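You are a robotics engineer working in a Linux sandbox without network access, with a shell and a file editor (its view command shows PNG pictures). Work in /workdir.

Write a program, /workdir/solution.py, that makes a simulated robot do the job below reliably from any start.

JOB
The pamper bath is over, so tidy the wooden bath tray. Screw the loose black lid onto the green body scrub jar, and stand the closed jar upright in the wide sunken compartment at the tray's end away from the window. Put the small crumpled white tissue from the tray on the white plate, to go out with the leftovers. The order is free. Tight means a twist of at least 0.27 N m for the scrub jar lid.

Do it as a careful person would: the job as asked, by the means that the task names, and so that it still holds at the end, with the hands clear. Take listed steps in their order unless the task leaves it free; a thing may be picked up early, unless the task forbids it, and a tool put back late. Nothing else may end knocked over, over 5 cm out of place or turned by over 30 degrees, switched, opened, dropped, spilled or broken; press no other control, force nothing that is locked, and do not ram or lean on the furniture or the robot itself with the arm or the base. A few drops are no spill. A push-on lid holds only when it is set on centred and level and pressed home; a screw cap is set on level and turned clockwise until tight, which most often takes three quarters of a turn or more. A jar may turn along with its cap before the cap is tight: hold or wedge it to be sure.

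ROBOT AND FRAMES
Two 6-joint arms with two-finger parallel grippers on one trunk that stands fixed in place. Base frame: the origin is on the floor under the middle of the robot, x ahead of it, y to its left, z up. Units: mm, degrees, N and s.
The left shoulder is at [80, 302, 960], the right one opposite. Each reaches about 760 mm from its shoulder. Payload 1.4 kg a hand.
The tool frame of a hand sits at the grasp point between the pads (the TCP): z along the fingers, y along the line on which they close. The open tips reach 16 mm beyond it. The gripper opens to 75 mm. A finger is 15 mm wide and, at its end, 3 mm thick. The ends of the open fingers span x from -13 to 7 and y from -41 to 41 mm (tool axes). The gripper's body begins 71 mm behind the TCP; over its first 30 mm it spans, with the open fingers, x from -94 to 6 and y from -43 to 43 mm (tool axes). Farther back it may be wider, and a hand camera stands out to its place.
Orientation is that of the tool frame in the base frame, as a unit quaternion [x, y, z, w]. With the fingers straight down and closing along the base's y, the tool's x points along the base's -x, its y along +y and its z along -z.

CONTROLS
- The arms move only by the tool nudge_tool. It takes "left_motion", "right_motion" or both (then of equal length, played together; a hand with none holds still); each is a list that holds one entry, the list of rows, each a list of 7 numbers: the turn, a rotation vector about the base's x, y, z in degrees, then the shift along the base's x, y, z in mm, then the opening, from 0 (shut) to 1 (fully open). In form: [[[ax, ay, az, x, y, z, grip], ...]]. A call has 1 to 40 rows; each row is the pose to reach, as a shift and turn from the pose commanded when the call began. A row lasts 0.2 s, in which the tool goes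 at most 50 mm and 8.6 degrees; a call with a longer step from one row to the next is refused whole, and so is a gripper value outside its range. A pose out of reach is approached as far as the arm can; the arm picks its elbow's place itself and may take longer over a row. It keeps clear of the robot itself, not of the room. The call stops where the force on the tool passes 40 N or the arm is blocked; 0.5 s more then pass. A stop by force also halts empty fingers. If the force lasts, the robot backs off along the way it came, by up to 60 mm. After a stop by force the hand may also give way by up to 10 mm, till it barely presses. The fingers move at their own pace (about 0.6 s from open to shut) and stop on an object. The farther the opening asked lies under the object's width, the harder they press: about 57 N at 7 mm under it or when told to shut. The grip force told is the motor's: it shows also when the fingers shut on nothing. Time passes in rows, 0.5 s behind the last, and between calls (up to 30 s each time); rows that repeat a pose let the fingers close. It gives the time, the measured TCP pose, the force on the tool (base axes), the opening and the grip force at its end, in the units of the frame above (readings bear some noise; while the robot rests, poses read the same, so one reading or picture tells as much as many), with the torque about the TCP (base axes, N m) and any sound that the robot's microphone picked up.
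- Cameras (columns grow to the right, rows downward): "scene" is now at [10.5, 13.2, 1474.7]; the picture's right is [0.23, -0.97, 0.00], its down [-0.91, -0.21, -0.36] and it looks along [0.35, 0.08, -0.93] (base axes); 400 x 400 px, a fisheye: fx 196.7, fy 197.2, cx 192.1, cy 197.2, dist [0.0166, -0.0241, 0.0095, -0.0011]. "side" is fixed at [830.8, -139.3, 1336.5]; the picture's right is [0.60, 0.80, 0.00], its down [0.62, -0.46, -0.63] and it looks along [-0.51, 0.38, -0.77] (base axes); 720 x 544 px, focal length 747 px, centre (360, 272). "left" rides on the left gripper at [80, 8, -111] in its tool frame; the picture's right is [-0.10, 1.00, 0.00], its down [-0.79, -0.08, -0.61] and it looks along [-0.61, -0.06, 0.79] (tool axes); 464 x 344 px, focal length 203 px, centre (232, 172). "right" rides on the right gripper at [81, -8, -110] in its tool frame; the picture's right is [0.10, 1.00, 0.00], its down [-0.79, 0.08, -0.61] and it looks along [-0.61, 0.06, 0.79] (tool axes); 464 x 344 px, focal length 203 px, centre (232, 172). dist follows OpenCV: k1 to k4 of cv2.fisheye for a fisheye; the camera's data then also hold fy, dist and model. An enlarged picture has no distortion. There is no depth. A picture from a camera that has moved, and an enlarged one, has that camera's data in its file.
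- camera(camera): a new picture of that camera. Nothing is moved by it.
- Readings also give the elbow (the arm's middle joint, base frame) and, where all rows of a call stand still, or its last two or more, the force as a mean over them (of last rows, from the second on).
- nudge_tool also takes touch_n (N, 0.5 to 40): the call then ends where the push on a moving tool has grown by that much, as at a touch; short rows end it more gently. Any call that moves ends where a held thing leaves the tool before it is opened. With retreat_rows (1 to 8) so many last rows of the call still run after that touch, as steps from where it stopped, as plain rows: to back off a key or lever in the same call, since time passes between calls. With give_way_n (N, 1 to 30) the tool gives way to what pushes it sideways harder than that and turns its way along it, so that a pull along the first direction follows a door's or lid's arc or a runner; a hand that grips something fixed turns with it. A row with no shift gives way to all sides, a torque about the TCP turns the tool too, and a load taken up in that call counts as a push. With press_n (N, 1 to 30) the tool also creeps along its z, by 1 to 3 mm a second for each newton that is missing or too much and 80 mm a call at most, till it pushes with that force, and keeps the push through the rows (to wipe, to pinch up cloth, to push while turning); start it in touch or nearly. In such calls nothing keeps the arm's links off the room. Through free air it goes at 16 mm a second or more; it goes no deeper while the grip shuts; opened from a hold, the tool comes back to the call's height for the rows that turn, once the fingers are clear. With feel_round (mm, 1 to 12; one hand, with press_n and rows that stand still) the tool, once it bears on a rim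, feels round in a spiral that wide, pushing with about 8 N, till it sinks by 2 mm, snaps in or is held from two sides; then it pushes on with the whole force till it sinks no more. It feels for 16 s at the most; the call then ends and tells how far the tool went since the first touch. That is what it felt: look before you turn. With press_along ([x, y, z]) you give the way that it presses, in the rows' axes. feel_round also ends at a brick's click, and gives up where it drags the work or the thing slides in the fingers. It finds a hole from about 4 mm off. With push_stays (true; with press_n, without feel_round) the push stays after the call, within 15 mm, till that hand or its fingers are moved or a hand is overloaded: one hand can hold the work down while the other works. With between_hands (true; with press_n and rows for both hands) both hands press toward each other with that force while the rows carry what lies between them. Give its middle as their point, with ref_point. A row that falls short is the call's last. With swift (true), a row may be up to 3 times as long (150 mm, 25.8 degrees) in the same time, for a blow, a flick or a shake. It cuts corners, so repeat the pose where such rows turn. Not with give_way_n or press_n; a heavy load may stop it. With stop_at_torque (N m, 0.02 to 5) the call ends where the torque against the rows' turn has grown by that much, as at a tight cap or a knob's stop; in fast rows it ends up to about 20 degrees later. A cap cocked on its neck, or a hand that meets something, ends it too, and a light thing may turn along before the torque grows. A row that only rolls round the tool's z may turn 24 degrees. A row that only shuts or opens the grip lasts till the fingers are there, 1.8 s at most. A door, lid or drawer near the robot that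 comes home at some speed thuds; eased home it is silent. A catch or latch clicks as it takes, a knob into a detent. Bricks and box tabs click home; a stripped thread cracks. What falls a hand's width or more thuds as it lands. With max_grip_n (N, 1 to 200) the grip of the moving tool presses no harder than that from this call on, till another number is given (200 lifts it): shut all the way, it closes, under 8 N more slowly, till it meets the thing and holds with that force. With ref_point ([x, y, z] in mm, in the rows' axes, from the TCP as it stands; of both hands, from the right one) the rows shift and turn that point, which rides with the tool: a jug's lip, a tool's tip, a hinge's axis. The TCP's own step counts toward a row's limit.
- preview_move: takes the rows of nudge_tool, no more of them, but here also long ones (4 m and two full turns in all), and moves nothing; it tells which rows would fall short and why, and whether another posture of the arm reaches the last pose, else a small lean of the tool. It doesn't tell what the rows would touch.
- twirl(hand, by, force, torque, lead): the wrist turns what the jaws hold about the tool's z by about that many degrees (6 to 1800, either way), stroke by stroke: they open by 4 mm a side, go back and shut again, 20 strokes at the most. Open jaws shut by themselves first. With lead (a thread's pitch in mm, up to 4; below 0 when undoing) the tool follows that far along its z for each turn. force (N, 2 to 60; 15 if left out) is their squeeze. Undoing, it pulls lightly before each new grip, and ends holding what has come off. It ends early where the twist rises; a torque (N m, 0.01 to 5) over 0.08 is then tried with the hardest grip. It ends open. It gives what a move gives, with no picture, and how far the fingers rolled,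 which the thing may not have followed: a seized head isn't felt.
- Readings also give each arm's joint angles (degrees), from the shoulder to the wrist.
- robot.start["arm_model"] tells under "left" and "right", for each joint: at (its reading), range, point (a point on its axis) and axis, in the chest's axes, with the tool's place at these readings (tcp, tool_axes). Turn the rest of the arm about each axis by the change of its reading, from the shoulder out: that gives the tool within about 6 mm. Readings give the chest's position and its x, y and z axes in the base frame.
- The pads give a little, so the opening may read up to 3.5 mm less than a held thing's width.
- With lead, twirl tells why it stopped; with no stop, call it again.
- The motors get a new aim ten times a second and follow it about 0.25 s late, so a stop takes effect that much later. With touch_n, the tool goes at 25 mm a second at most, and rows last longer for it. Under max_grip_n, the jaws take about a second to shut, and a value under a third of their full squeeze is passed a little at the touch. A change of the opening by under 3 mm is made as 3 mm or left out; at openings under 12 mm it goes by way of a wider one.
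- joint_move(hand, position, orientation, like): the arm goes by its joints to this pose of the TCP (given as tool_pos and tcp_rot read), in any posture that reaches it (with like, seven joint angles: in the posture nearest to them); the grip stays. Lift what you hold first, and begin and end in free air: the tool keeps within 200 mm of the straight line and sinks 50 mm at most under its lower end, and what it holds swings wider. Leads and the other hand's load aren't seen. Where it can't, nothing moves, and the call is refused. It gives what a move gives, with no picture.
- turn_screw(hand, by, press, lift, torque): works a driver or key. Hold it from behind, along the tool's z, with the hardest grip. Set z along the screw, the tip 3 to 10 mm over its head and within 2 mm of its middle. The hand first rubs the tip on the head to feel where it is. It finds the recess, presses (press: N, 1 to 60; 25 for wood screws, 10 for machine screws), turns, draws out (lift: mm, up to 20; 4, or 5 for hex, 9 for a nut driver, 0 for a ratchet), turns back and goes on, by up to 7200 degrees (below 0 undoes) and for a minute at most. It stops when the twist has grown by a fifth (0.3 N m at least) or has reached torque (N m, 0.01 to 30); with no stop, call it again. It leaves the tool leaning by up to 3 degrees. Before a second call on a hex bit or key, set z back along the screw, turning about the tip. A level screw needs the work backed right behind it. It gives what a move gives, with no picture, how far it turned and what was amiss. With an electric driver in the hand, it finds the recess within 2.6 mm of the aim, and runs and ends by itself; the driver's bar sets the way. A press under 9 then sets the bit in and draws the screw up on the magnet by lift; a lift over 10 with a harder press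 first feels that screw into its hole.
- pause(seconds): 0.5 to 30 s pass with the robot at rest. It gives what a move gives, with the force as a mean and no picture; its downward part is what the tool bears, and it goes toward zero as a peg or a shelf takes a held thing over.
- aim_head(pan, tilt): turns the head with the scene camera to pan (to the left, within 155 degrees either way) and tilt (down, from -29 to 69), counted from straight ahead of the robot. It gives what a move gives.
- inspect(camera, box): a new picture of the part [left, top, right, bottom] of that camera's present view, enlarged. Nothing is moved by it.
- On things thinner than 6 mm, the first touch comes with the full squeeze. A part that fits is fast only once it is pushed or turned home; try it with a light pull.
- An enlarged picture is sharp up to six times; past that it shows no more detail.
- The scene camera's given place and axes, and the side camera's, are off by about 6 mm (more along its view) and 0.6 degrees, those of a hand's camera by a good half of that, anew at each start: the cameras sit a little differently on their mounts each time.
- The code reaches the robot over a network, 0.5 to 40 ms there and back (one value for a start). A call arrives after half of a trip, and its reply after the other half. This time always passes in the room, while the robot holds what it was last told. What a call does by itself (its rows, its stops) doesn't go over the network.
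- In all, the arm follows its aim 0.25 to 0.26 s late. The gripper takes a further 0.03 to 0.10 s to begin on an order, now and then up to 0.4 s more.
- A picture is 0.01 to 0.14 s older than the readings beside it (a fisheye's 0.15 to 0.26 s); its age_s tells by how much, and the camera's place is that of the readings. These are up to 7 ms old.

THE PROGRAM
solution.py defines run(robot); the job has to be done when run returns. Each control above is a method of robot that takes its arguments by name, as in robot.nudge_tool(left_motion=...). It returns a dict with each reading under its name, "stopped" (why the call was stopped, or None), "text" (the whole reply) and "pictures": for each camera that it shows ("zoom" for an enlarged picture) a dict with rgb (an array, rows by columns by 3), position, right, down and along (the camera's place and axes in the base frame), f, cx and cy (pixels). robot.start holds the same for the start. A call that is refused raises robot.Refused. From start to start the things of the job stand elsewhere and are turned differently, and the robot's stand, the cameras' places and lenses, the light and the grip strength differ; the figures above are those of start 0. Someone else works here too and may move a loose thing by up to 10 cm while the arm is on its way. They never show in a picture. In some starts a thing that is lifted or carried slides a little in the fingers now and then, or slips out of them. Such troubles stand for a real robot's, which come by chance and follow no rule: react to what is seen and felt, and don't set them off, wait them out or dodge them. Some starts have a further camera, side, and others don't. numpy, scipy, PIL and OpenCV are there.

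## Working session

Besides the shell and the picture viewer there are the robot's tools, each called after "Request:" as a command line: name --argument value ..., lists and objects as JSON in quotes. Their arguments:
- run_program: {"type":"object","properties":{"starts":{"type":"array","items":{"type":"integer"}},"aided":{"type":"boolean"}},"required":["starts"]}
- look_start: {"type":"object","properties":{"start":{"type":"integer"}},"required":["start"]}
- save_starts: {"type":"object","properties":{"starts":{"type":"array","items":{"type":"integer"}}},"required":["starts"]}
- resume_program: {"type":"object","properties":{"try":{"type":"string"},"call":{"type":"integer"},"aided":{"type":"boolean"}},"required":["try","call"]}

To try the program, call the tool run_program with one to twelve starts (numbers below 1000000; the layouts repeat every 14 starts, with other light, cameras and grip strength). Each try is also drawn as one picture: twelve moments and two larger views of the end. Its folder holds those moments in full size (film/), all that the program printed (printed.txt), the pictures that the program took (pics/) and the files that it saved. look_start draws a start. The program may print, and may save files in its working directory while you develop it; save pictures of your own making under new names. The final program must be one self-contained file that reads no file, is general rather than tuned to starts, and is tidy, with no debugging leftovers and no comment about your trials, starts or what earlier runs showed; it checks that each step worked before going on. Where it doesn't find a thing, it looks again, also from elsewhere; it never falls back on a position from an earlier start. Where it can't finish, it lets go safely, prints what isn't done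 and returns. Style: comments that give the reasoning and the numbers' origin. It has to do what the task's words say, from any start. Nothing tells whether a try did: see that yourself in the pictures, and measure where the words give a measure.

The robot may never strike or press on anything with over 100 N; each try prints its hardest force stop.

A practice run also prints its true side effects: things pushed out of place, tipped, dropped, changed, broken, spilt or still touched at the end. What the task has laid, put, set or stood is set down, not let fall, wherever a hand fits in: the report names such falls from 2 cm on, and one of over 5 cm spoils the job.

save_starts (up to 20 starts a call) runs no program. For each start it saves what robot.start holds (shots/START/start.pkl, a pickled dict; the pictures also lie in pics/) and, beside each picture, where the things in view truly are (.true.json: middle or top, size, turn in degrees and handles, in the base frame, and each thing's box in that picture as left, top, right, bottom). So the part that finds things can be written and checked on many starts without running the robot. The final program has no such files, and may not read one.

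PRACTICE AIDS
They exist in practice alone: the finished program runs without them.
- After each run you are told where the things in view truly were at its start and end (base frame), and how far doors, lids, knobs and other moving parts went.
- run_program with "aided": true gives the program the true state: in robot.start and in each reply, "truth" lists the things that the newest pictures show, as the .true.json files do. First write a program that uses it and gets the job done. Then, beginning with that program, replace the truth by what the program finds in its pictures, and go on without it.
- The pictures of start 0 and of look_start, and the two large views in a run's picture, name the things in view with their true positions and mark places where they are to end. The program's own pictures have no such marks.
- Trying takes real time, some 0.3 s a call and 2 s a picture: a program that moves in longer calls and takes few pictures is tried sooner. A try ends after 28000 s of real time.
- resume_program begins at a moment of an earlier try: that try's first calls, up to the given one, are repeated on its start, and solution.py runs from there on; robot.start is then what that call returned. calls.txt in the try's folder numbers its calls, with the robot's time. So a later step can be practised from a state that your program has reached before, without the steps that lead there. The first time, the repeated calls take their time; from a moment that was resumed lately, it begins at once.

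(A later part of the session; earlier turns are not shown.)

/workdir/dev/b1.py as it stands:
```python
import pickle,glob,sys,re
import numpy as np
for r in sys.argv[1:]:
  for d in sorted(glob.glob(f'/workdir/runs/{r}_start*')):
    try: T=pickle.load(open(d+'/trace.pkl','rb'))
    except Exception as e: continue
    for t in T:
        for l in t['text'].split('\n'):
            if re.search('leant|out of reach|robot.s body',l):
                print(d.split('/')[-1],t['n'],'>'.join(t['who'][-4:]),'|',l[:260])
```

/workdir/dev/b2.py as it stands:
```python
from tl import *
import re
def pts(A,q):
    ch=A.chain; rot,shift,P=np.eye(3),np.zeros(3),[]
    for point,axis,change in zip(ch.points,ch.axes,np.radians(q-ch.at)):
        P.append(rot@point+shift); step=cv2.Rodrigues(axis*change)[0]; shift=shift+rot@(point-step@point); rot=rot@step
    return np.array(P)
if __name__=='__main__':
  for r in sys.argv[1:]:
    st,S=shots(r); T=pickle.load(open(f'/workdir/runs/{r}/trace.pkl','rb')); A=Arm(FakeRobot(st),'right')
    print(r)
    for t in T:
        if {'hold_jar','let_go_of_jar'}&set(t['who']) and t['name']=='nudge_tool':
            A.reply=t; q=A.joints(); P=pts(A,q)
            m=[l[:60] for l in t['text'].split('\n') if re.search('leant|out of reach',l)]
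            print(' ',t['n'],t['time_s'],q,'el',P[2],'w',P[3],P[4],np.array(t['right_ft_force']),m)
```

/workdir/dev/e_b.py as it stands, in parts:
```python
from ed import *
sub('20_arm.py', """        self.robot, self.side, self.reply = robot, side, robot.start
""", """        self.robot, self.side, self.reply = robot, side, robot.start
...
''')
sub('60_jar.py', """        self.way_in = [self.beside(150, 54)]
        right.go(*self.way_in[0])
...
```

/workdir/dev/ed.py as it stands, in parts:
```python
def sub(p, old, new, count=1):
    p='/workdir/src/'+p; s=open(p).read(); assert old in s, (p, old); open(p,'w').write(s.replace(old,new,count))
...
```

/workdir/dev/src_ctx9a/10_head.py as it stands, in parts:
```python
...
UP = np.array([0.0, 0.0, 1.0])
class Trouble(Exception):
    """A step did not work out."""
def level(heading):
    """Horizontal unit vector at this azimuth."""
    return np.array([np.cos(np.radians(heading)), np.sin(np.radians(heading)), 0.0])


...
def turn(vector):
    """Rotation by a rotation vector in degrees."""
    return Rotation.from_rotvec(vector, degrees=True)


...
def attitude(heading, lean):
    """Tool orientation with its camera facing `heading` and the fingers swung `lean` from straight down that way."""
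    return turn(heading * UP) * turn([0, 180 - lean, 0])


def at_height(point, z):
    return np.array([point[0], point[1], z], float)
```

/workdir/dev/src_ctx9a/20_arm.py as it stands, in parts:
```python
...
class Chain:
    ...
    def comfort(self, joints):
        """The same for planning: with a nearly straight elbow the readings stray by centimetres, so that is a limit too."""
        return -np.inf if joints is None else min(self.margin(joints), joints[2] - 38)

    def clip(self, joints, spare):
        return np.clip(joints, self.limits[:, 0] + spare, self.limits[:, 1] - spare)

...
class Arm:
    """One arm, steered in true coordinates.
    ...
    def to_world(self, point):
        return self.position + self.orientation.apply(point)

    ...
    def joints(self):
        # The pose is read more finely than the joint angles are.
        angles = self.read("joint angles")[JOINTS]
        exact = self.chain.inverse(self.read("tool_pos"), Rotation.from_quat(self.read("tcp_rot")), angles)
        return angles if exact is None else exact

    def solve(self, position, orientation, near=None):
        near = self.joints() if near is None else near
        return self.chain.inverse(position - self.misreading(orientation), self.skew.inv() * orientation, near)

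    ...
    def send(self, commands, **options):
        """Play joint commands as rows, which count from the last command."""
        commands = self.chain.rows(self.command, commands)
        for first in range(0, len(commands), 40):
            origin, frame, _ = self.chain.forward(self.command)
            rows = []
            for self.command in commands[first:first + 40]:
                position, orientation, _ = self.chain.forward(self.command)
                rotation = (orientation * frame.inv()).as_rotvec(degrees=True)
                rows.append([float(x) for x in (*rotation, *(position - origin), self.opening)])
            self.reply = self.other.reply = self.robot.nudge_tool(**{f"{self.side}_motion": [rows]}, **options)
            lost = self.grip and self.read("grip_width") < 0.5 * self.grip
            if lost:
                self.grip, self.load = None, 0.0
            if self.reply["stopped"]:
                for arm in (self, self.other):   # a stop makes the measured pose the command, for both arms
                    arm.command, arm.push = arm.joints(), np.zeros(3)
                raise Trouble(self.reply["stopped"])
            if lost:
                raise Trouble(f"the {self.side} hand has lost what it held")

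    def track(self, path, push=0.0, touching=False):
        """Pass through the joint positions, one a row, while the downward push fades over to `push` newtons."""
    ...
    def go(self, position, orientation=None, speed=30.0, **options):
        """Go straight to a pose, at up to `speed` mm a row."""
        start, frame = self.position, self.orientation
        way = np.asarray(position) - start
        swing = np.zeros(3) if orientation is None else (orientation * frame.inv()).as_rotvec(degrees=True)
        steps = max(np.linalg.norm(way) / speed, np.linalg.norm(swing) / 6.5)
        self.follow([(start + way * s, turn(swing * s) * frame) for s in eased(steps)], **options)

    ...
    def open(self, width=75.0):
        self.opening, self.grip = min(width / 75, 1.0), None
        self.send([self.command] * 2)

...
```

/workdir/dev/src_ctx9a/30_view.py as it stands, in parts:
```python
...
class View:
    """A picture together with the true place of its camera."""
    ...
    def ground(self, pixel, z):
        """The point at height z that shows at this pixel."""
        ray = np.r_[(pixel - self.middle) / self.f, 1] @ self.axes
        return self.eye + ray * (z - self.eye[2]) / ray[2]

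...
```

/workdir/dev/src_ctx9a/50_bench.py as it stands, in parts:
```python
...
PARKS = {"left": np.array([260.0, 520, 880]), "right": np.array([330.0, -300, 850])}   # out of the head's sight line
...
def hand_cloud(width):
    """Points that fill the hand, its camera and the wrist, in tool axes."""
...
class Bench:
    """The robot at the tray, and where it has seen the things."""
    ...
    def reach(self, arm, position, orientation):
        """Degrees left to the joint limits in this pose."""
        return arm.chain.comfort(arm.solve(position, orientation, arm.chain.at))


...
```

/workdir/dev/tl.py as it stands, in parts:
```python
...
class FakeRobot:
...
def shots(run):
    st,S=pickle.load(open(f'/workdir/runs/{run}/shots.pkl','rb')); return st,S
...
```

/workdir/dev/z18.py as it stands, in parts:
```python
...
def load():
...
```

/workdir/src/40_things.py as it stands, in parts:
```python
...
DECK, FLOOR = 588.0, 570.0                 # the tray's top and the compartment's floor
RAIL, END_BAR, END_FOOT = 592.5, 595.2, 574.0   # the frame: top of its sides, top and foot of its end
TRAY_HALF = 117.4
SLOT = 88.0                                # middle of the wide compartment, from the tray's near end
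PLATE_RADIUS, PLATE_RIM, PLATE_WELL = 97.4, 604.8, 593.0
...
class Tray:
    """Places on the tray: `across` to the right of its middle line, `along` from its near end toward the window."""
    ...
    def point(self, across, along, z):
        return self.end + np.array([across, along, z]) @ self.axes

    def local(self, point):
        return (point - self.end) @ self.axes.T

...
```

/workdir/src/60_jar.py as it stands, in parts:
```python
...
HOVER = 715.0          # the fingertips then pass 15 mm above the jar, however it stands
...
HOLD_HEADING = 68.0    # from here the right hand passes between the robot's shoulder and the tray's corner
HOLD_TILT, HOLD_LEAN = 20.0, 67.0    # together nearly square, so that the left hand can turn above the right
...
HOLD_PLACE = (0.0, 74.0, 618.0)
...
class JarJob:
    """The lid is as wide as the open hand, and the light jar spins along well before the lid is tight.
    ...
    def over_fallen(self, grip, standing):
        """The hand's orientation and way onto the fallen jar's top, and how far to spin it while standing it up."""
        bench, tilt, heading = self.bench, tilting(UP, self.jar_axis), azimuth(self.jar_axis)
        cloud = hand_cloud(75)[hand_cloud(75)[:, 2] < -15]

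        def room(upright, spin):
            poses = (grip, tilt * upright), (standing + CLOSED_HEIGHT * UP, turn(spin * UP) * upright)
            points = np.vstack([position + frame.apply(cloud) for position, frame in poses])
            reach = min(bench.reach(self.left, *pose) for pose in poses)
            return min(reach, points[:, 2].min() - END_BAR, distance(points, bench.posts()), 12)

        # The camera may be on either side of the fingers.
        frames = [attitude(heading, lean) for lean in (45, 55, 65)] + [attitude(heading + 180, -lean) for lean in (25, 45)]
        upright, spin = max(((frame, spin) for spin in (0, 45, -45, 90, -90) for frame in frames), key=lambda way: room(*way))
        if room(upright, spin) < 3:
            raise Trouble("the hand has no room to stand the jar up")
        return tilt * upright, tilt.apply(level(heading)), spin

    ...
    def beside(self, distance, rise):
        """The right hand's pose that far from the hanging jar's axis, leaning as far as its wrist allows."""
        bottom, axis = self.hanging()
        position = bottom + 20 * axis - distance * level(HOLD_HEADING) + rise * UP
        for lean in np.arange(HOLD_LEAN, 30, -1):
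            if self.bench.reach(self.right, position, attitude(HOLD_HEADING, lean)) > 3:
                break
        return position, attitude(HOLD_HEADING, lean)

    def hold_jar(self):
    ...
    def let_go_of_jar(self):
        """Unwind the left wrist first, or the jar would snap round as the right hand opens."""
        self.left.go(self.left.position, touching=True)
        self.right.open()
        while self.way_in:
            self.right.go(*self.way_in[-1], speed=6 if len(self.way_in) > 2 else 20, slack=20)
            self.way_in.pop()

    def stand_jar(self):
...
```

View /workdir/runs/052_start37/film.png

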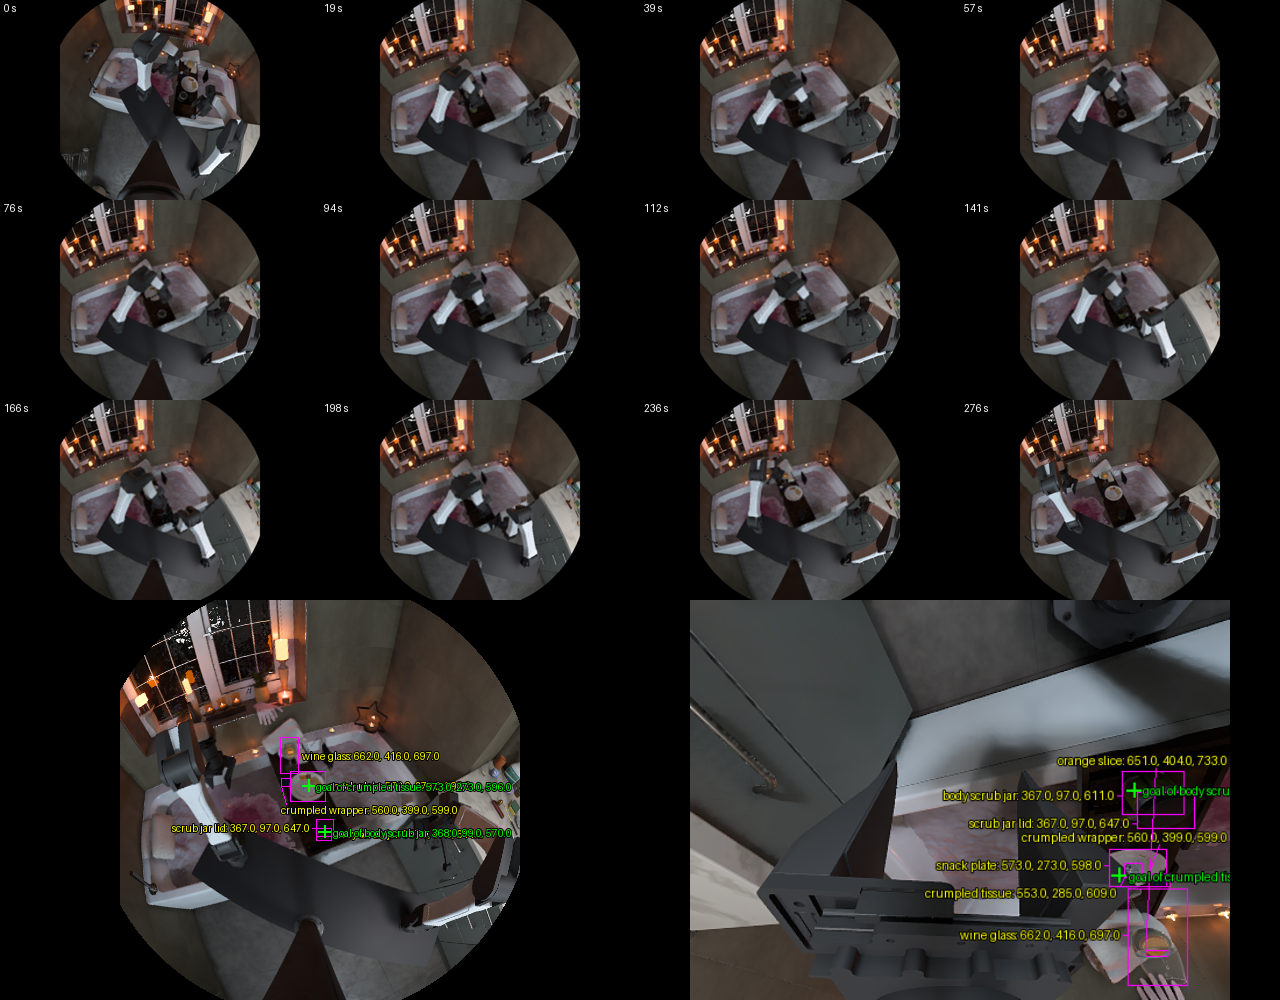

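```bash
cd /workdir/dev; cat > b3.py <<'E'
from b2 import *
st,S=shots('052_start37'); A=Arm(FakeRobot(st),'right')
T=pickle.load(open('/workdir/runs/052_start37/trace.pkl','rb')); A.reply=T[-1]
pic=st['pictures']['right']; R0=Rotation.from_quat(st['right_tcp_rot']); R1=A.orientation
v=View(pic); v.axes=(R1*R0.inv()).apply(v.axes); v.eye=A.to_world(A.lens)
tray=Tray(np.array([305,36,0.]),45)
print('rim',tray.local(v.ground(np.array([178,139.]),565)),'floor',tray.local(v.ground(np.array([191,101.5]),0)), tray.local(v.ground(np.array([153,0.]),0)))
for k in (0,1,2):
    tray=Tray(np.array([305+35.36*k,36-35.36*k,0.]),45); axis=turn(20*level(68+90)).apply(UP); bottom=tray.point(*HOLD_PLACE)
    for d,rise,sw in ((19,7,0),(42,10,0),(65,12,0),(65,12,4),(65,12,6),(105,10,0),(105,10,8),(105,10,12),(112,45,0),(112,45,12),(112,45,16)):
        h=68+sw; p=bottom+20*axis-d*level(h)+rise*UP
        for lean in np.arange(67,30,-1):
            q=A.solve(p,attitude(h,lean),A.chain.at)
            if A.chain.comfort(q)>3: break
        P=pts(A,q); c=tray.local(p+attitude(h,lean).apply(hand_cloud(75)))
        tr=np.linalg.norm(np.c_[(np.abs(c[:,0])-TRAY_HALF).clip(0),(-c[:,1]).clip(0),(c[:,2]-END_BAR).clip(0)],axis=1).min()
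        q0=A.solve(PARKS['right'],attitude(20,0),A.chain.at); mx=min(pts(A,q0+s*(q-q0))[3][0] for s in np.linspace(0,1,20))
        print(k,d,rise,sw,'lean',lean,q,'w',P[3],'tray %.0f low %.0f across %.0f glide x %.0f'%(tr,c[:,2].min(),c[:,0].max(),mx))
E
python3 b3.py
```

```text
rim [ 426.4 -118.8  565. ] floor [548.1 -29.9   0. ] [ 512.5 -410.4    0. ]
0 19 7 0 lean 67 [ 46.   74.1 118.  -77.5  69.9  -9. ] w [255.2 -97.4 780.1] tray 36 low 582 across 121 glide x 255
0 42 10 0 lean 67 [ 44.5  73.4 123.3 -81.9  68.5  -9.6] w [ 245.4 -117.4  783.4] tray 39 low 585 across 130 glide x 245
0 65 12 0 lean 66 [ 43.   72.4 128.2 -84.4  67.3 -10.8] w [ 236.7 -135.2  789.3] tray 41 low 590 across 138 glide x 237
0 65 12 4 lean 67 [ 40.5  72.7 126.8 -83.1  61.3 -13.4] w [ 247.5 -139.5  787.3] tray 41 low 587 across 155 glide x 247
0 65 12 6 lean 67 [ 39.5  72.4 126.  -81.2  58.5 -15.1] w [ 253.8 -140.3  788.2] tray 41 low 587 across 163 glide x 254
0 105 10 0 lean 62 [ 40.2  70.4 135.5 -84.9  65.7 -13.9] w [ 224.8 -160.6  801.9] tray 38 low 598 across 149 glide x 225
0 105 10 8 lean 67 [ 33.6  73.  131.4 -84.5  51.7 -19.6] w [ 248.2 -174.6  789.2] tray 39 low 585 across 192 glide x 248
0 105 10 12 lean 67 [ 31.3  71.7 129.  -78.   46.3 -23.9] w [ 264.9 -175.   792.3] tray 39 low 585 across 209 glide x 265
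0 112 45 0 lean 63 [ 39.3  62.6 142.  -84.4  64.7 -14. ] w [ 220.4 -168.6  833.7] tray 73 low 630 across 153 glide x 220
0 112 45 12 lean 67 [ 30.3  63.1 135.1 -75.   45.4 -24.7] w [ 263.5 -180.7  827.9] tray 74 low 620 across 213 glide x 263
0 112 45 16 lean 67 [ 28.4  61.9 132.  -67.   40.5 -29.8] w [ 282.  -180.   831.8] tray 74 low 620 across 230 glide x 282
1 19 7 0 lean 67 [ 37.9  73.7 117.5 -75.1  62.5 -12.8] w [ 284.8 -125.1  781.9] tray 36 low 582 across 121 glide x 285
1 42 10 0 lean 67 [ 35.9  72.9 122.5 -78.7  60.7 -13.8] w [ 275.  -144.4  785.4] tray 39 low 585 across 130 glide x 275
1 65 12 0 lean 67 [ 33.6  72.5 127.  -82.3  58.7 -15. ] w [ 265.2 -163.4  788.1] tray 41 low 587 across 139 glide x 265
1 65 12 4 lean 67 [ 31.6  71.8 125.3 -78.   53.4 -18.4] w [ 278.1 -165.7  790.3] tray 41 low 587 across 155 glide x 278
1 65 12 6 lean 67 [ 30.7  71.5 124.3 -75.5  50.8 -20.2] w [ 284.9 -166.4  791.6] tray 41 low 587 across 163 glide x 285
1 105 10 0 lean 65 [ 29.5  71.9 133.6 -84.7  55.6 -18.6] w [ 251.1 -191.9  794.9] tray 38 low 590 across 153 glide x 251
1 105 10 8 lean 67 [ 24.3  71.2 128.7 -75.5  43.8 -26.3] w [ 281.4 -199.6  794.1] tray 39 low 585 across 192 glide x 281
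1 105 10 12 lean 67 [ 22.5  70.  125.7 -67.4  39.1 -31.5] w [ 299.8 -200.2  798.1] tray 39 low 585 across 209 glide x 300
1 112 45 0 lean 66 [ 28.3  64.2 140.  -84.1  54.3 -18.7] w [ 246.7 -199.2  826.7] tray 74 low 623 across 156 glide x 247
1 112 45 12 lean 67 [ 21.5  61.4 131.3 -63.6  38.3 -32.6] w [ 298.8 -205.9  834. ] tray 74 low 620 across 213 glide x 299
1 112 45 16 lean 67 [ 20.   60.6 127.3 -53.7  34.2 -38.7] w [ 319.4 -205.4  838.8] tray 74 low 620 across 230 glide x 319
2 19 7 0 lean 67 [ 29.9  73.3 115.3 -70.3  55.4 -17. ] w [ 316.2 -152.2  784.4] tray 36 low 582 across 121 glide x 316
2 42 10 0 lean 67 [ 27.6  72.2 120.  -73.   53.4 -18.4] w [ 306.7 -171.   788.3] tray 39 low 585 across 130 glide x 307
2 65 12 0 lean 67 [ 25.   71.5 124.2 -75.6  51.1 -20.1] w [ 297.4 -189.4  791.4] tray 41 low 587 across 139 glide x 297
2 65 12 4 lean 67 [ 23.3  70.8 122.  -70.   46.2 -24. ] w [ 311.4 -191.7  794.3] tray 41 low 587 across 155 glide x 311
2 65 12 6 lean 67 [ 22.5  70.5 120.7 -66.9  43.9 -26.2] w [ 318.8 -192.6  796. ] tray 41 low 587 across 163 glide x 319
2 105 10 0 lean 67 [ 19.7  71.9 129.9 -79.3  46.6 -23.7] w [ 281.7 -220.5  792.1] tray 39 low 585 across 155 glide x 282
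2 105 10 8 lean 67 [ 16.1  69.5 124.  -63.2  37.2 -34. ] w [ 318.1 -225.5  800.1] tray 39 low 585 across 192 glide x 318
2 105 10 12 lean 67 [ 14.7  68.6 120.1 -53.3  33.3 -40.3] w [ 338.6 -226.5  805. ] tray 39 low 585 across 209 glide x 339
2 112 45 0 lean 67 [ 18.7  63.2 136.1 -76.3  45.7 -24.5] w [ 279.  -225.8  827.7] tray 74 low 620 across 157 glide x 279
2 112 45 12 lean 67 [ 13.7  60.3 125.  -48.7  32.5 -41.7] w [ 338.2 -232.2  841.1] tray 74 low 620 across 213 glide x 338
2 112 45 16 lean 67 [ 12.6  60.1 119.9 -37.   29.3 -49.2] w [ 361.4 -232.3  846.4] tray 74 low 620 across 230 glide x 361
```

```bash
cd /workdir/dev; cp -r ../src src_ctx10a; cat > e1.py <<'E'
from ed import *
sub('60_jar.py','''        # The camera may be on either side of the fingers.
        frames = [attitude(heading, lean) for lean in (45, 55, 65)] + [attitude(heading + 180, -lean) for lean in (25, 45)]
        upright, spin = max(((frame, spin) for spin in (0, 45, -45, 90, -90) for frame in frames), key=lambda way: room(*way))
''','''        ways = [(attitude(heading, lean), spin) for spin in (0, 45, -45, 90, -90) for lean in (45, 55, 65)]
        upright, spin = max(ways, key=lambda way: room(*way))
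''')
sub('60_jar.py','''        position = bottom + 20 * axis - distance * level(HOLD_HEADING) + rise * UP
        for lean in np.arange(HOLD_LEAN, 30, -1):
            if self.bench.reach(self.right, position, attitude(HOLD_HEADING, lean)) > 3:
                break
        return position, attitude(HOLD_HEADING, lean)
''','''        # Farther off it swings round the jar, which keeps the forearm 30 mm clear of the robot's own front.
        heading = HOLD_HEADING + 0.3 * max(distance - 65, 0)
        position = bottom + 20 * axis - distance * level(heading) + rise * UP
        for lean in np.arange(HOLD_LEAN, 30, -1):
            if self.bench.reach(self.right, position, attitude(heading, lean)) > 3:
                break
        return position, attitude(heading, lean)
''')
sub('60_jar.py','''            self.right.go(*self.way_in[-1], speed=6 if len(self.way_in) > 2 else 20, slack=20)
            self.way_in.pop()
''','''            pose = self.way_in.pop()
            self.right.go(*pose, speed=6 if len(self.way_in) > 1 else 20, slack=20)
''')
sub('20_arm.py','''                raise Trouble(self.reply["stopped"])
''','''                raise Trouble(self.reply["stopped"])
            if "out of reach" in self.reply["text"]:   # the rest of the rows has then been left out
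                self.command = self.joints() + self.bias
                raise Trouble(f"the {self.side} arm is in its own way")
''')
E
PYTHONPATH=. python3 e1.py; cat > b4.py <<'E'
from b2 import *
st,S=shots('052_start38')
b=Bench(FakeRobot(st)); J=JarJob(b)
for k in (0,2):
    b.tray=tray=Tray(np.array([305+35.36*k,36-35.36*k,0.]),45); b.plate=tray.point(22,357,PLATE_RIM); b.glass=tray.point(-16,521,DECK)
    for along,z,tilt in ((88,600,75),(170,625,90)):
      for h in range(0,360,30):
        J.jar_axis=ax=turn(tilt*level(h+90)).apply(UP); mid=tray.point(0,along,z+10); b.jar=mid-41*ax
        standing=tray.point(0,*((SLOT,FLOOR) if along<SLOT+55 else (along,DECK)))
        try:
            fr,ah,spin=J.over_fallen(b.jar+85*ax,standing); g=b.jar+85*ax
            W=[pts(b.left,b.left.solve(p,fr,b.left.chain.at))[3] for p in (g,g-55*ah,at_height(g-55*ah,HOVER))]
            print(k,along,h,'spin',spin,*W)
        except Trouble as e: print(k,along,h,'-')
        except Exception as e: print(k,along,h,'ERR',e)
E
python3 b4.py; python3 b1.py 04 05 0?? | grep -v "robot's body\|leant" | cut -c1-250 | head
```

```text
0 88 0 spin -90 [492.5  93.2 850.7] [478.1  93.1 903.8] [478.1  93.1 944.3]
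0 88 30 spin 0 [506.2 163.3 834.5] [493.3 156.  887.7] [493.3 156.  928.2]
0 88 60 spin -45 [464.1 237.7 815.9] [455.6 225.1 869.3] [455.6 225.1 909.8]
0 88 90 spin -45 [362.  262.6 817.3] [360.2 248.9 870.2] [360.2 248.9 910.7]
0 88 120 -
0 88 150 -
0 88 180 -
0 88 210 spin 45 [225.2  16.4 817.5] [236.5  25.1 870.5] [236.5  25.1 911. ]
0 88 240 spin 0 [295.5 -59.2 815.1] [302.5 -45.7 868.5] [302.5 -45.7 909. ]
0 88 270 spin 0 [380.1 -57.  834.1] [380.2 -42.2 887.3] [380.2 -42.2 927.8]
0 88 300 spin -45 [433.9  -8.9 850.6] [426.8   3.6 903.7] [426.8   3.6 944.2]
0 88 330 spin 45 [477.4  33.9 850.5] [465.1  41.  903.6] [465.1  41.  944.1]
0 170 0 -
0 170 30 -
0 170 60 spin 0 [538.1 308.6 815.6] [538.1 308.6 870.6] [538.1 308.6 895.6]
0 170 90 spin -45 [429.7 332.  819.9] [429.7 332.  874.9] [429.7 332.  899.9]
0 170 120 -
0 170 150 -
0 170 180 -
0 170 210 spin 45 [250.5  69.1 794.5] [250.5  69.1 849.5] [250.5  69.1 874.5]
0 170 240 spin 45 [343.9 -28.2 791.8] [343.9 -28.2 846.8] [343.9 -28.2 871.8]
0 170 270 spin 0 [441.4 -11.3 838.1] [441.4 -11.3 893.2] [441.4 -11.3 918.2]
0 170 300 -
0 170 330 -
2 88 0 -
2 88 30 -
2 88 60 spin -45 [529.8 166.5 816.7] [521.4 154.2 870. ] [521.4 154.2 910.5]
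2 88 90 spin -45 [426.7 194.5 816.5] [425.5 181.1 869.4] [425.5 181.1 909.9]
2 88 120 -
2 88 150 -
2 88 180 -
2 88 210 spin 45 [294.5 -52.2 817.4] [306.  -43.9 870.5] [306.  -43.9 910.9]
2 88 240 spin 0 [383.3 -75.2 851.5] [390.3 -62.5 904.6] [390.3 -62.5 945.1]
2 88 270 -
2 88 300 -
2 88 330 -
2 170 0 -
2 170 30 -
2 170 60 -
2 170 90 spin -45 [491.3 261.3 819.9] [491.3 261.3 874.9] [491.3 261.3 899.9]
2 170 120 -
2 170 150 -
2 170 180 -
2 170 210 spin 45 [320.   -0.6 794.2] [320.   -0.6 849.2] [320.   -0.6 874.2]
2 170 240 -
2 170 270 -
2 170 300 -
2 170 330 -
042_start18 156 travel>go>follow>send | left hand out of reach, approached as far as the arm can: row 1 (row 1: the arm can't take that pose from this posture; short by 7.0 mm and 1.0 degrees)
042_start18 159 park>go>follow>send | left hand out of reach, approached as far as the arm can: row 1 (row 1: the arm can't take that pose from this posture; short by 27.0 mm and 3.0 degrees)
```

```bash
cd /workdir; ./build r1
```

```text
1731 solution.py
```

Request:
run_program --starts '[23,41,38,29,18,14]' --aided true

```text
start 23: the program ran to its end; ended at 269 s after 144 calls; force stops 0; side effects: none; picture: runs/059_start23/film.png
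truly, at the start (base frame, mm): body scrub jar middle [399.0, 199.0, 629.0], turned 70.0 degrees; bath tray's end compartment top [368.0, 99.0, 570.0], turned -45.0 degrees; crumpled tissue middle [594.0, 436.0, 604.0], turned -15.0 degrees; snack plate middle [573.0, 273.0, 598.0], turned -45.0 degrees; scrub jar lid middle [481.0, 141.0, 595.0], turned -45.0 degrees; crumpled wrapper middle [560.0, 399.0, 599.0], turned -35.0 degrees; orange slice middle [651.0, 404.0, 733.0], turned -52.0 degrees; cheese slice middle [606.0, 235.0, 606.0], turned -33.0 degrees; cheese slice middle [605.0, 236.0, 602.0], turned -38.0 degrees; chocolate bar middle [621.0, 306.0, 604.0], turned -56.0 degrees; wine glass middle [662.0, 416.0, 697.0], turned -45.0 degrees; lime slice middle [662.0, 416.0, 721.0], turned -50.0 degrees; bath tray middle [590.0, 321.0, 580.0], turned -45.0 degrees; orange slice middle [672.0, 426.0, 722.0], turned -44.0 degrees
truly, at the end (base frame, mm): body scrub jar middle [368.0, 100.0, 611.0], turned -21.0 degrees; bath tray's end compartment top [368.0, 99.0, 570.0], turned -45.0 degrees; crumpled tissue middle [556.0, 282.0, 609.0], turned -2.0 degrees; snack plate middle [573.0, 273.0, 598.0], turned -45.0 degrees; crumpled wrapper middle [560.0, 399.0, 599.0], turned -35.0 degrees; orange slice middle [651.0, 404.0, 733.0], turned -52.0 degrees; wine glass middle [662.0, 416.0, 697.0], turned -45.0 degrees; lime slice middle [662.0, 416.0, 721.0], turned -50.0 degrees; orange slice middle [672.0, 426.0, 722.0], turned -44.0 degrees; scrub jar lid middle [368.0, 100.0, 647.0], turned -46.0 degrees
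truly, parts that move: wire book rest turns from 0 (shut) to 35 (open) degrees: -0 at the start, -0 to -0 on the way, -0 at the end

start 41: the program ran to its end; ended at 265 s after 144 calls; force stops 0; side effects: none; picture: runs/059_start41/film.png
truly, at the start (base frame, mm): body scrub jar middle [391.0, 205.0, 629.0], turned 22.0 degrees; bath tray's end compartment top [368.0, 99.0, 570.0], turned -45.0 degrees; crumpled tissue middle [594.0, 436.0, 604.0], turned -15.0 degrees; snack plate middle [573.0, 273.0, 598.0], turned -45.0 degrees; orange slice middle [651.0, 405.0, 733.0], turned -51.0 degrees; wine glass middle [662.0, 416.0, 697.0], turned -45.0 degrees; lime slice middle [662.0, 417.0, 721.0], turned -50.0 degrees; crumpled wrapper middle [560.0, 399.0, 599.0], turned -35.0 degrees; scrub jar lid middle [481.0, 142.0, 595.0], turned -45.0 degrees; orange slice middle [672.0, 426.0, 722.0], turned -44.0 degrees; chocolate bar middle [621.0, 306.0, 604.0], turned -56.0 degrees; bath tray middle [590.0, 321.0, 580.0], turned -45.0 degrees
truly, at the end (base frame, mm): body scrub jar middle [368.0, 99.0, 611.0], turned -70.0 degrees; bath tray's end compartment top [368.0, 99.0, 570.0], turned -45.0 degrees; crumpled tissue middle [553.0, 291.0, 609.0], turned -8.0 degrees; snack plate middle [573.0, 273.0, 598.0], turned -45.0 degrees; crumpled wrapper middle [560.0, 399.0, 599.0], turned -35.0 degrees; orange slice middle [651.0, 405.0, 733.0], turned -51.0 degrees; wine glass middle [662.0, 416.0, 697.0], turned -45.0 degrees; lime slice middle [662.0, 417.0, 721.0], turned -50.0 degrees; orange slice middle [672.0, 426.0, 722.0], turned -44.0 degrees; scrub jar lid middle [368.0, 99.0, 648.0], turned -43.0 degrees
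truly, parts that move: wire book rest turns from 0 (shut) to 35 (open) degrees: -0 at the start, -0 to -0 on the way, -0 at the end

start 38: the program ran to its end; ended at 266 s after 146 calls; force stops 0; side effects: none; picture: runs/059_start38/film.png
truly, at the start (base frame, mm): body scrub jar middle [468.0, 123.0, 629.0], turned -49.0 degrees; bath tray's end compartment top [438.0, 28.0, 570.0], turned -45.0 degrees; crumpled tissue middle [665.0, 365.0, 604.0], turned -15.0 degrees; snack plate middle [643.0, 203.0, 598.0], turned -45.0 degrees; crumpled wrapper middle [631.0, 328.0, 599.0], turned -35.0 degrees; orange slice middle [722.0, 334.0, 733.0], turned -51.0 degrees; wine glass middle [732.0, 345.0, 697.0], turned -45.0 degrees; lime slice middle [733.0, 346.0, 721.0], turned -50.0 degrees; orange slice middle [743.0, 355.0, 722.0], turned -44.0 degrees; bath tray middle [660.0, 251.0, 580.0], turned -45.0 degrees; chocolate bar middle [691.0, 235.0, 604.0], turned -56.0 degrees; scrub jar lid middle [552.0, 71.0, 595.0], turned -45.0 degrees; cheese slice middle [677.0, 165.0, 606.0], turned -33.0 degrees; cheese slice middle [675.0, 166.0, 602.0], turned -38.0 degrees
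truly, at the end (base frame, mm): body scrub jar middle [440.0, 28.0, 611.0], turned -136.0 degrees; bath tray's end compartment top [438.0, 28.0, 570.0], turned -45.0 degrees; crumpled tissue middle [636.0, 215.0, 609.0], turned -10.0 degrees; snack plate middle [643.0, 203.0, 598.0], turned -45.0 degrees; scrub jar lid middle [440.0, 28.0, 647.0], turned -40.0 degrees
truly, parts that move: wire book rest turns from 0 (shut) to 35 (open) degrees: -0 at the start, -0 to -0 on the way, -0 at the end

start 29: the program ran to its end; ended at 261 s after 143 calls; force stops 0; side effects: none; picture: runs/059_start29/film.png
truly, at the start (base frame, mm): body scrub jar middle [399.0, 194.0, 629.0], turned -128.0 degrees; bath tray's end compartment top [368.0, 99.0, 570.0], turned -45.0 degrees; crumpled tissue middle [594.0, 436.0, 604.0], turned -15.0 degrees; snack plate middle [573.0, 273.0, 598.0], turned -45.0 degrees; scrub jar lid middle [481.0, 141.0, 595.0], turned -45.0 degrees; crumpled wrapper middle [560.0, 399.0, 599.0], turned -35.0 degrees; orange slice middle [651.0, 404.0, 733.0], turned -52.0 degrees; wine glass middle [662.0, 416.0, 697.0], turned -45.0 degrees; cheese slice middle [606.0, 235.0, 606.0], turned -33.0 degrees; cheese slice middle [605.0, 236.0, 602.0], turned -38.0 degrees; lime slice middle [662.0, 416.0, 721.0], turned -50.0 degrees; chocolate bar middle [621.0, 306.0, 604.0], turned -56.0 degrees; bath tray middle [590.0, 321.0, 580.0], turned -45.0 degrees; orange slice middle [672.0, 426.0, 722.0], turned -44.0 degrees
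truly, at the end (base frame, mm): body scrub jar middle [367.0, 102.0, 611.0], turned 140.0 degrees; bath tray's end compartment top [368.0, 99.0, 570.0], turned -45.0 degrees; crumpled tissue middle [555.0, 283.0, 609.0], turned 1.0 degrees; snack plate middle [573.0, 273.0, 598.0], turned -45.0 degrees; crumpled wrapper middle [560.0, 399.0, 599.0], turned -35.0 degrees; orange slice middle [651.0, 404.0, 733.0], turned -52.0 degrees; wine glass middle [662.0, 416.0, 697.0], turned -45.0 degrees; lime slice middle [662.0, 416.0, 721.0], turned -50.0 degrees; orange slice middle [672.0, 426.0, 722.0], turned -44.0 degrees
truly, parts that move: wire book rest turns from 0 (shut) to 35 (open) degrees: -0 at the start, -0 to -0 on the way, -0 at the end

start 18: the program ran to its end; ended at 258 s after 139 calls; force stops 0; side effects: none; picture: runs/059_start18/film.png
truly, at the start (base frame, mm): body scrub jar middle [424.0, 167.0, 629.0], turned -65.0 degrees; bath tray's end compartment top [403.0, 64.0, 570.0], turned -45.0 degrees; crumpled tissue middle [629.0, 400.0, 604.0], turned -15.0 degrees; snack plate middle [608.0, 238.0, 598.0], turned -45.0 degrees; crumpled wrapper middle [595.0, 363.0, 599.0], turned -35.0 degrees; orange slice middle [687.0, 369.0, 733.0], turned -52.0 degrees; wine glass middle [697.0, 380.0, 697.0], turned -45.0 degrees; lime slice middle [698.0, 381.0, 721.0], turned -50.0 degrees; orange slice middle [708.0, 390.0, 722.0], turned -44.0 degrees; scrub jar lid middle [516.0, 106.0, 595.0], turned -45.0 degrees; chocolate bar middle [656.0, 270.0, 604.0], turned -56.0 degrees; bath tray middle [625.0, 286.0, 580.0], turned -45.0 degrees; cheese slice middle [642.0, 200.0, 606.0], turned -33.0 degrees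; cheese slice middle [640.0, 201.0, 602.0], turned -38.0 degrees
truly, at the end (base frame, mm): body scrub jar middle [394.0, 73.0, 611.0], turned -158.0 degrees; bath tray's end compartment top [403.0, 64.0, 570.0], turned -45.0 degrees; crumpled tissue middle [595.0, 245.0, 609.0], turned -1.0 degrees; snack plate middle [608.0, 238.0, 598.0], turned -45.0 degrees; scrub jar lid middle [394.0, 73.0, 647.0], turned -44.0 degrees
truly, parts that move: wire book rest turns from 0 (shut) to 35 (open) degrees: -0 at the start, -0 to -0 on the way, -0 at the end

start 14: the program ran to its end; ended at 264 s after 145 calls; force stops 0; side effects: none; picture: runs/059_start14/film.png
truly, at the start (base frame, mm): body scrub jar middle [399.0, 214.0, 629.0], turned -152.0 degrees; bath tray's end compartment top [368.0, 99.0, 570.0], turned -45.0 degrees; crumpled tissue middle [594.0, 436.0, 604.0], turned -15.0 degrees; snack plate middle [573.0, 273.0, 598.0], turned -45.0 degrees; scrub jar lid middle [481.0, 141.0, 595.0], turned -45.0 degrees; crumpled wrapper middle [560.0, 399.0, 599.0], turned -35.0 degrees; orange slice middle [651.0, 404.0, 733.0], turned -52.0 degrees; cheese slice middle [606.0, 235.0, 606.0], turned -33.0 degrees; cheese slice middle [605.0, 236.0, 602.0], turned -38.0 degrees
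truly, at the end (base frame, mm): body scrub jar middle [370.0, 95.0, 611.0], turned 117.0 degrees; bath tray's end compartment top [368.0, 99.0, 570.0], turned -45.0 degrees; crumpled tissue middle [558.0, 276.0, 609.0], turned 0.0 degrees; snack plate middle [573.0, 273.0, 598.0], turned -45.0 degrees; crumpled wrapper middle [560.0, 399.0, 599.0], turned -35.0 degrees; orange slice middle [651.0, 404.0, 735.0], turned -52.0 degrees; scrub jar lid middle [370.0, 95.0, 648.0], turned -46.0 degrees; wine glass middle [662.0, 416.0, 697.0], turned -45.0 degrees; lime slice middle [662.0, 416.0, 721.0], turned -50.0 degrees
truly, parts that move: wire book rest turns from 0 (shut) to 35 (open) degrees: -0 at the start, -0 to -0 on the way, -0 at the end
```

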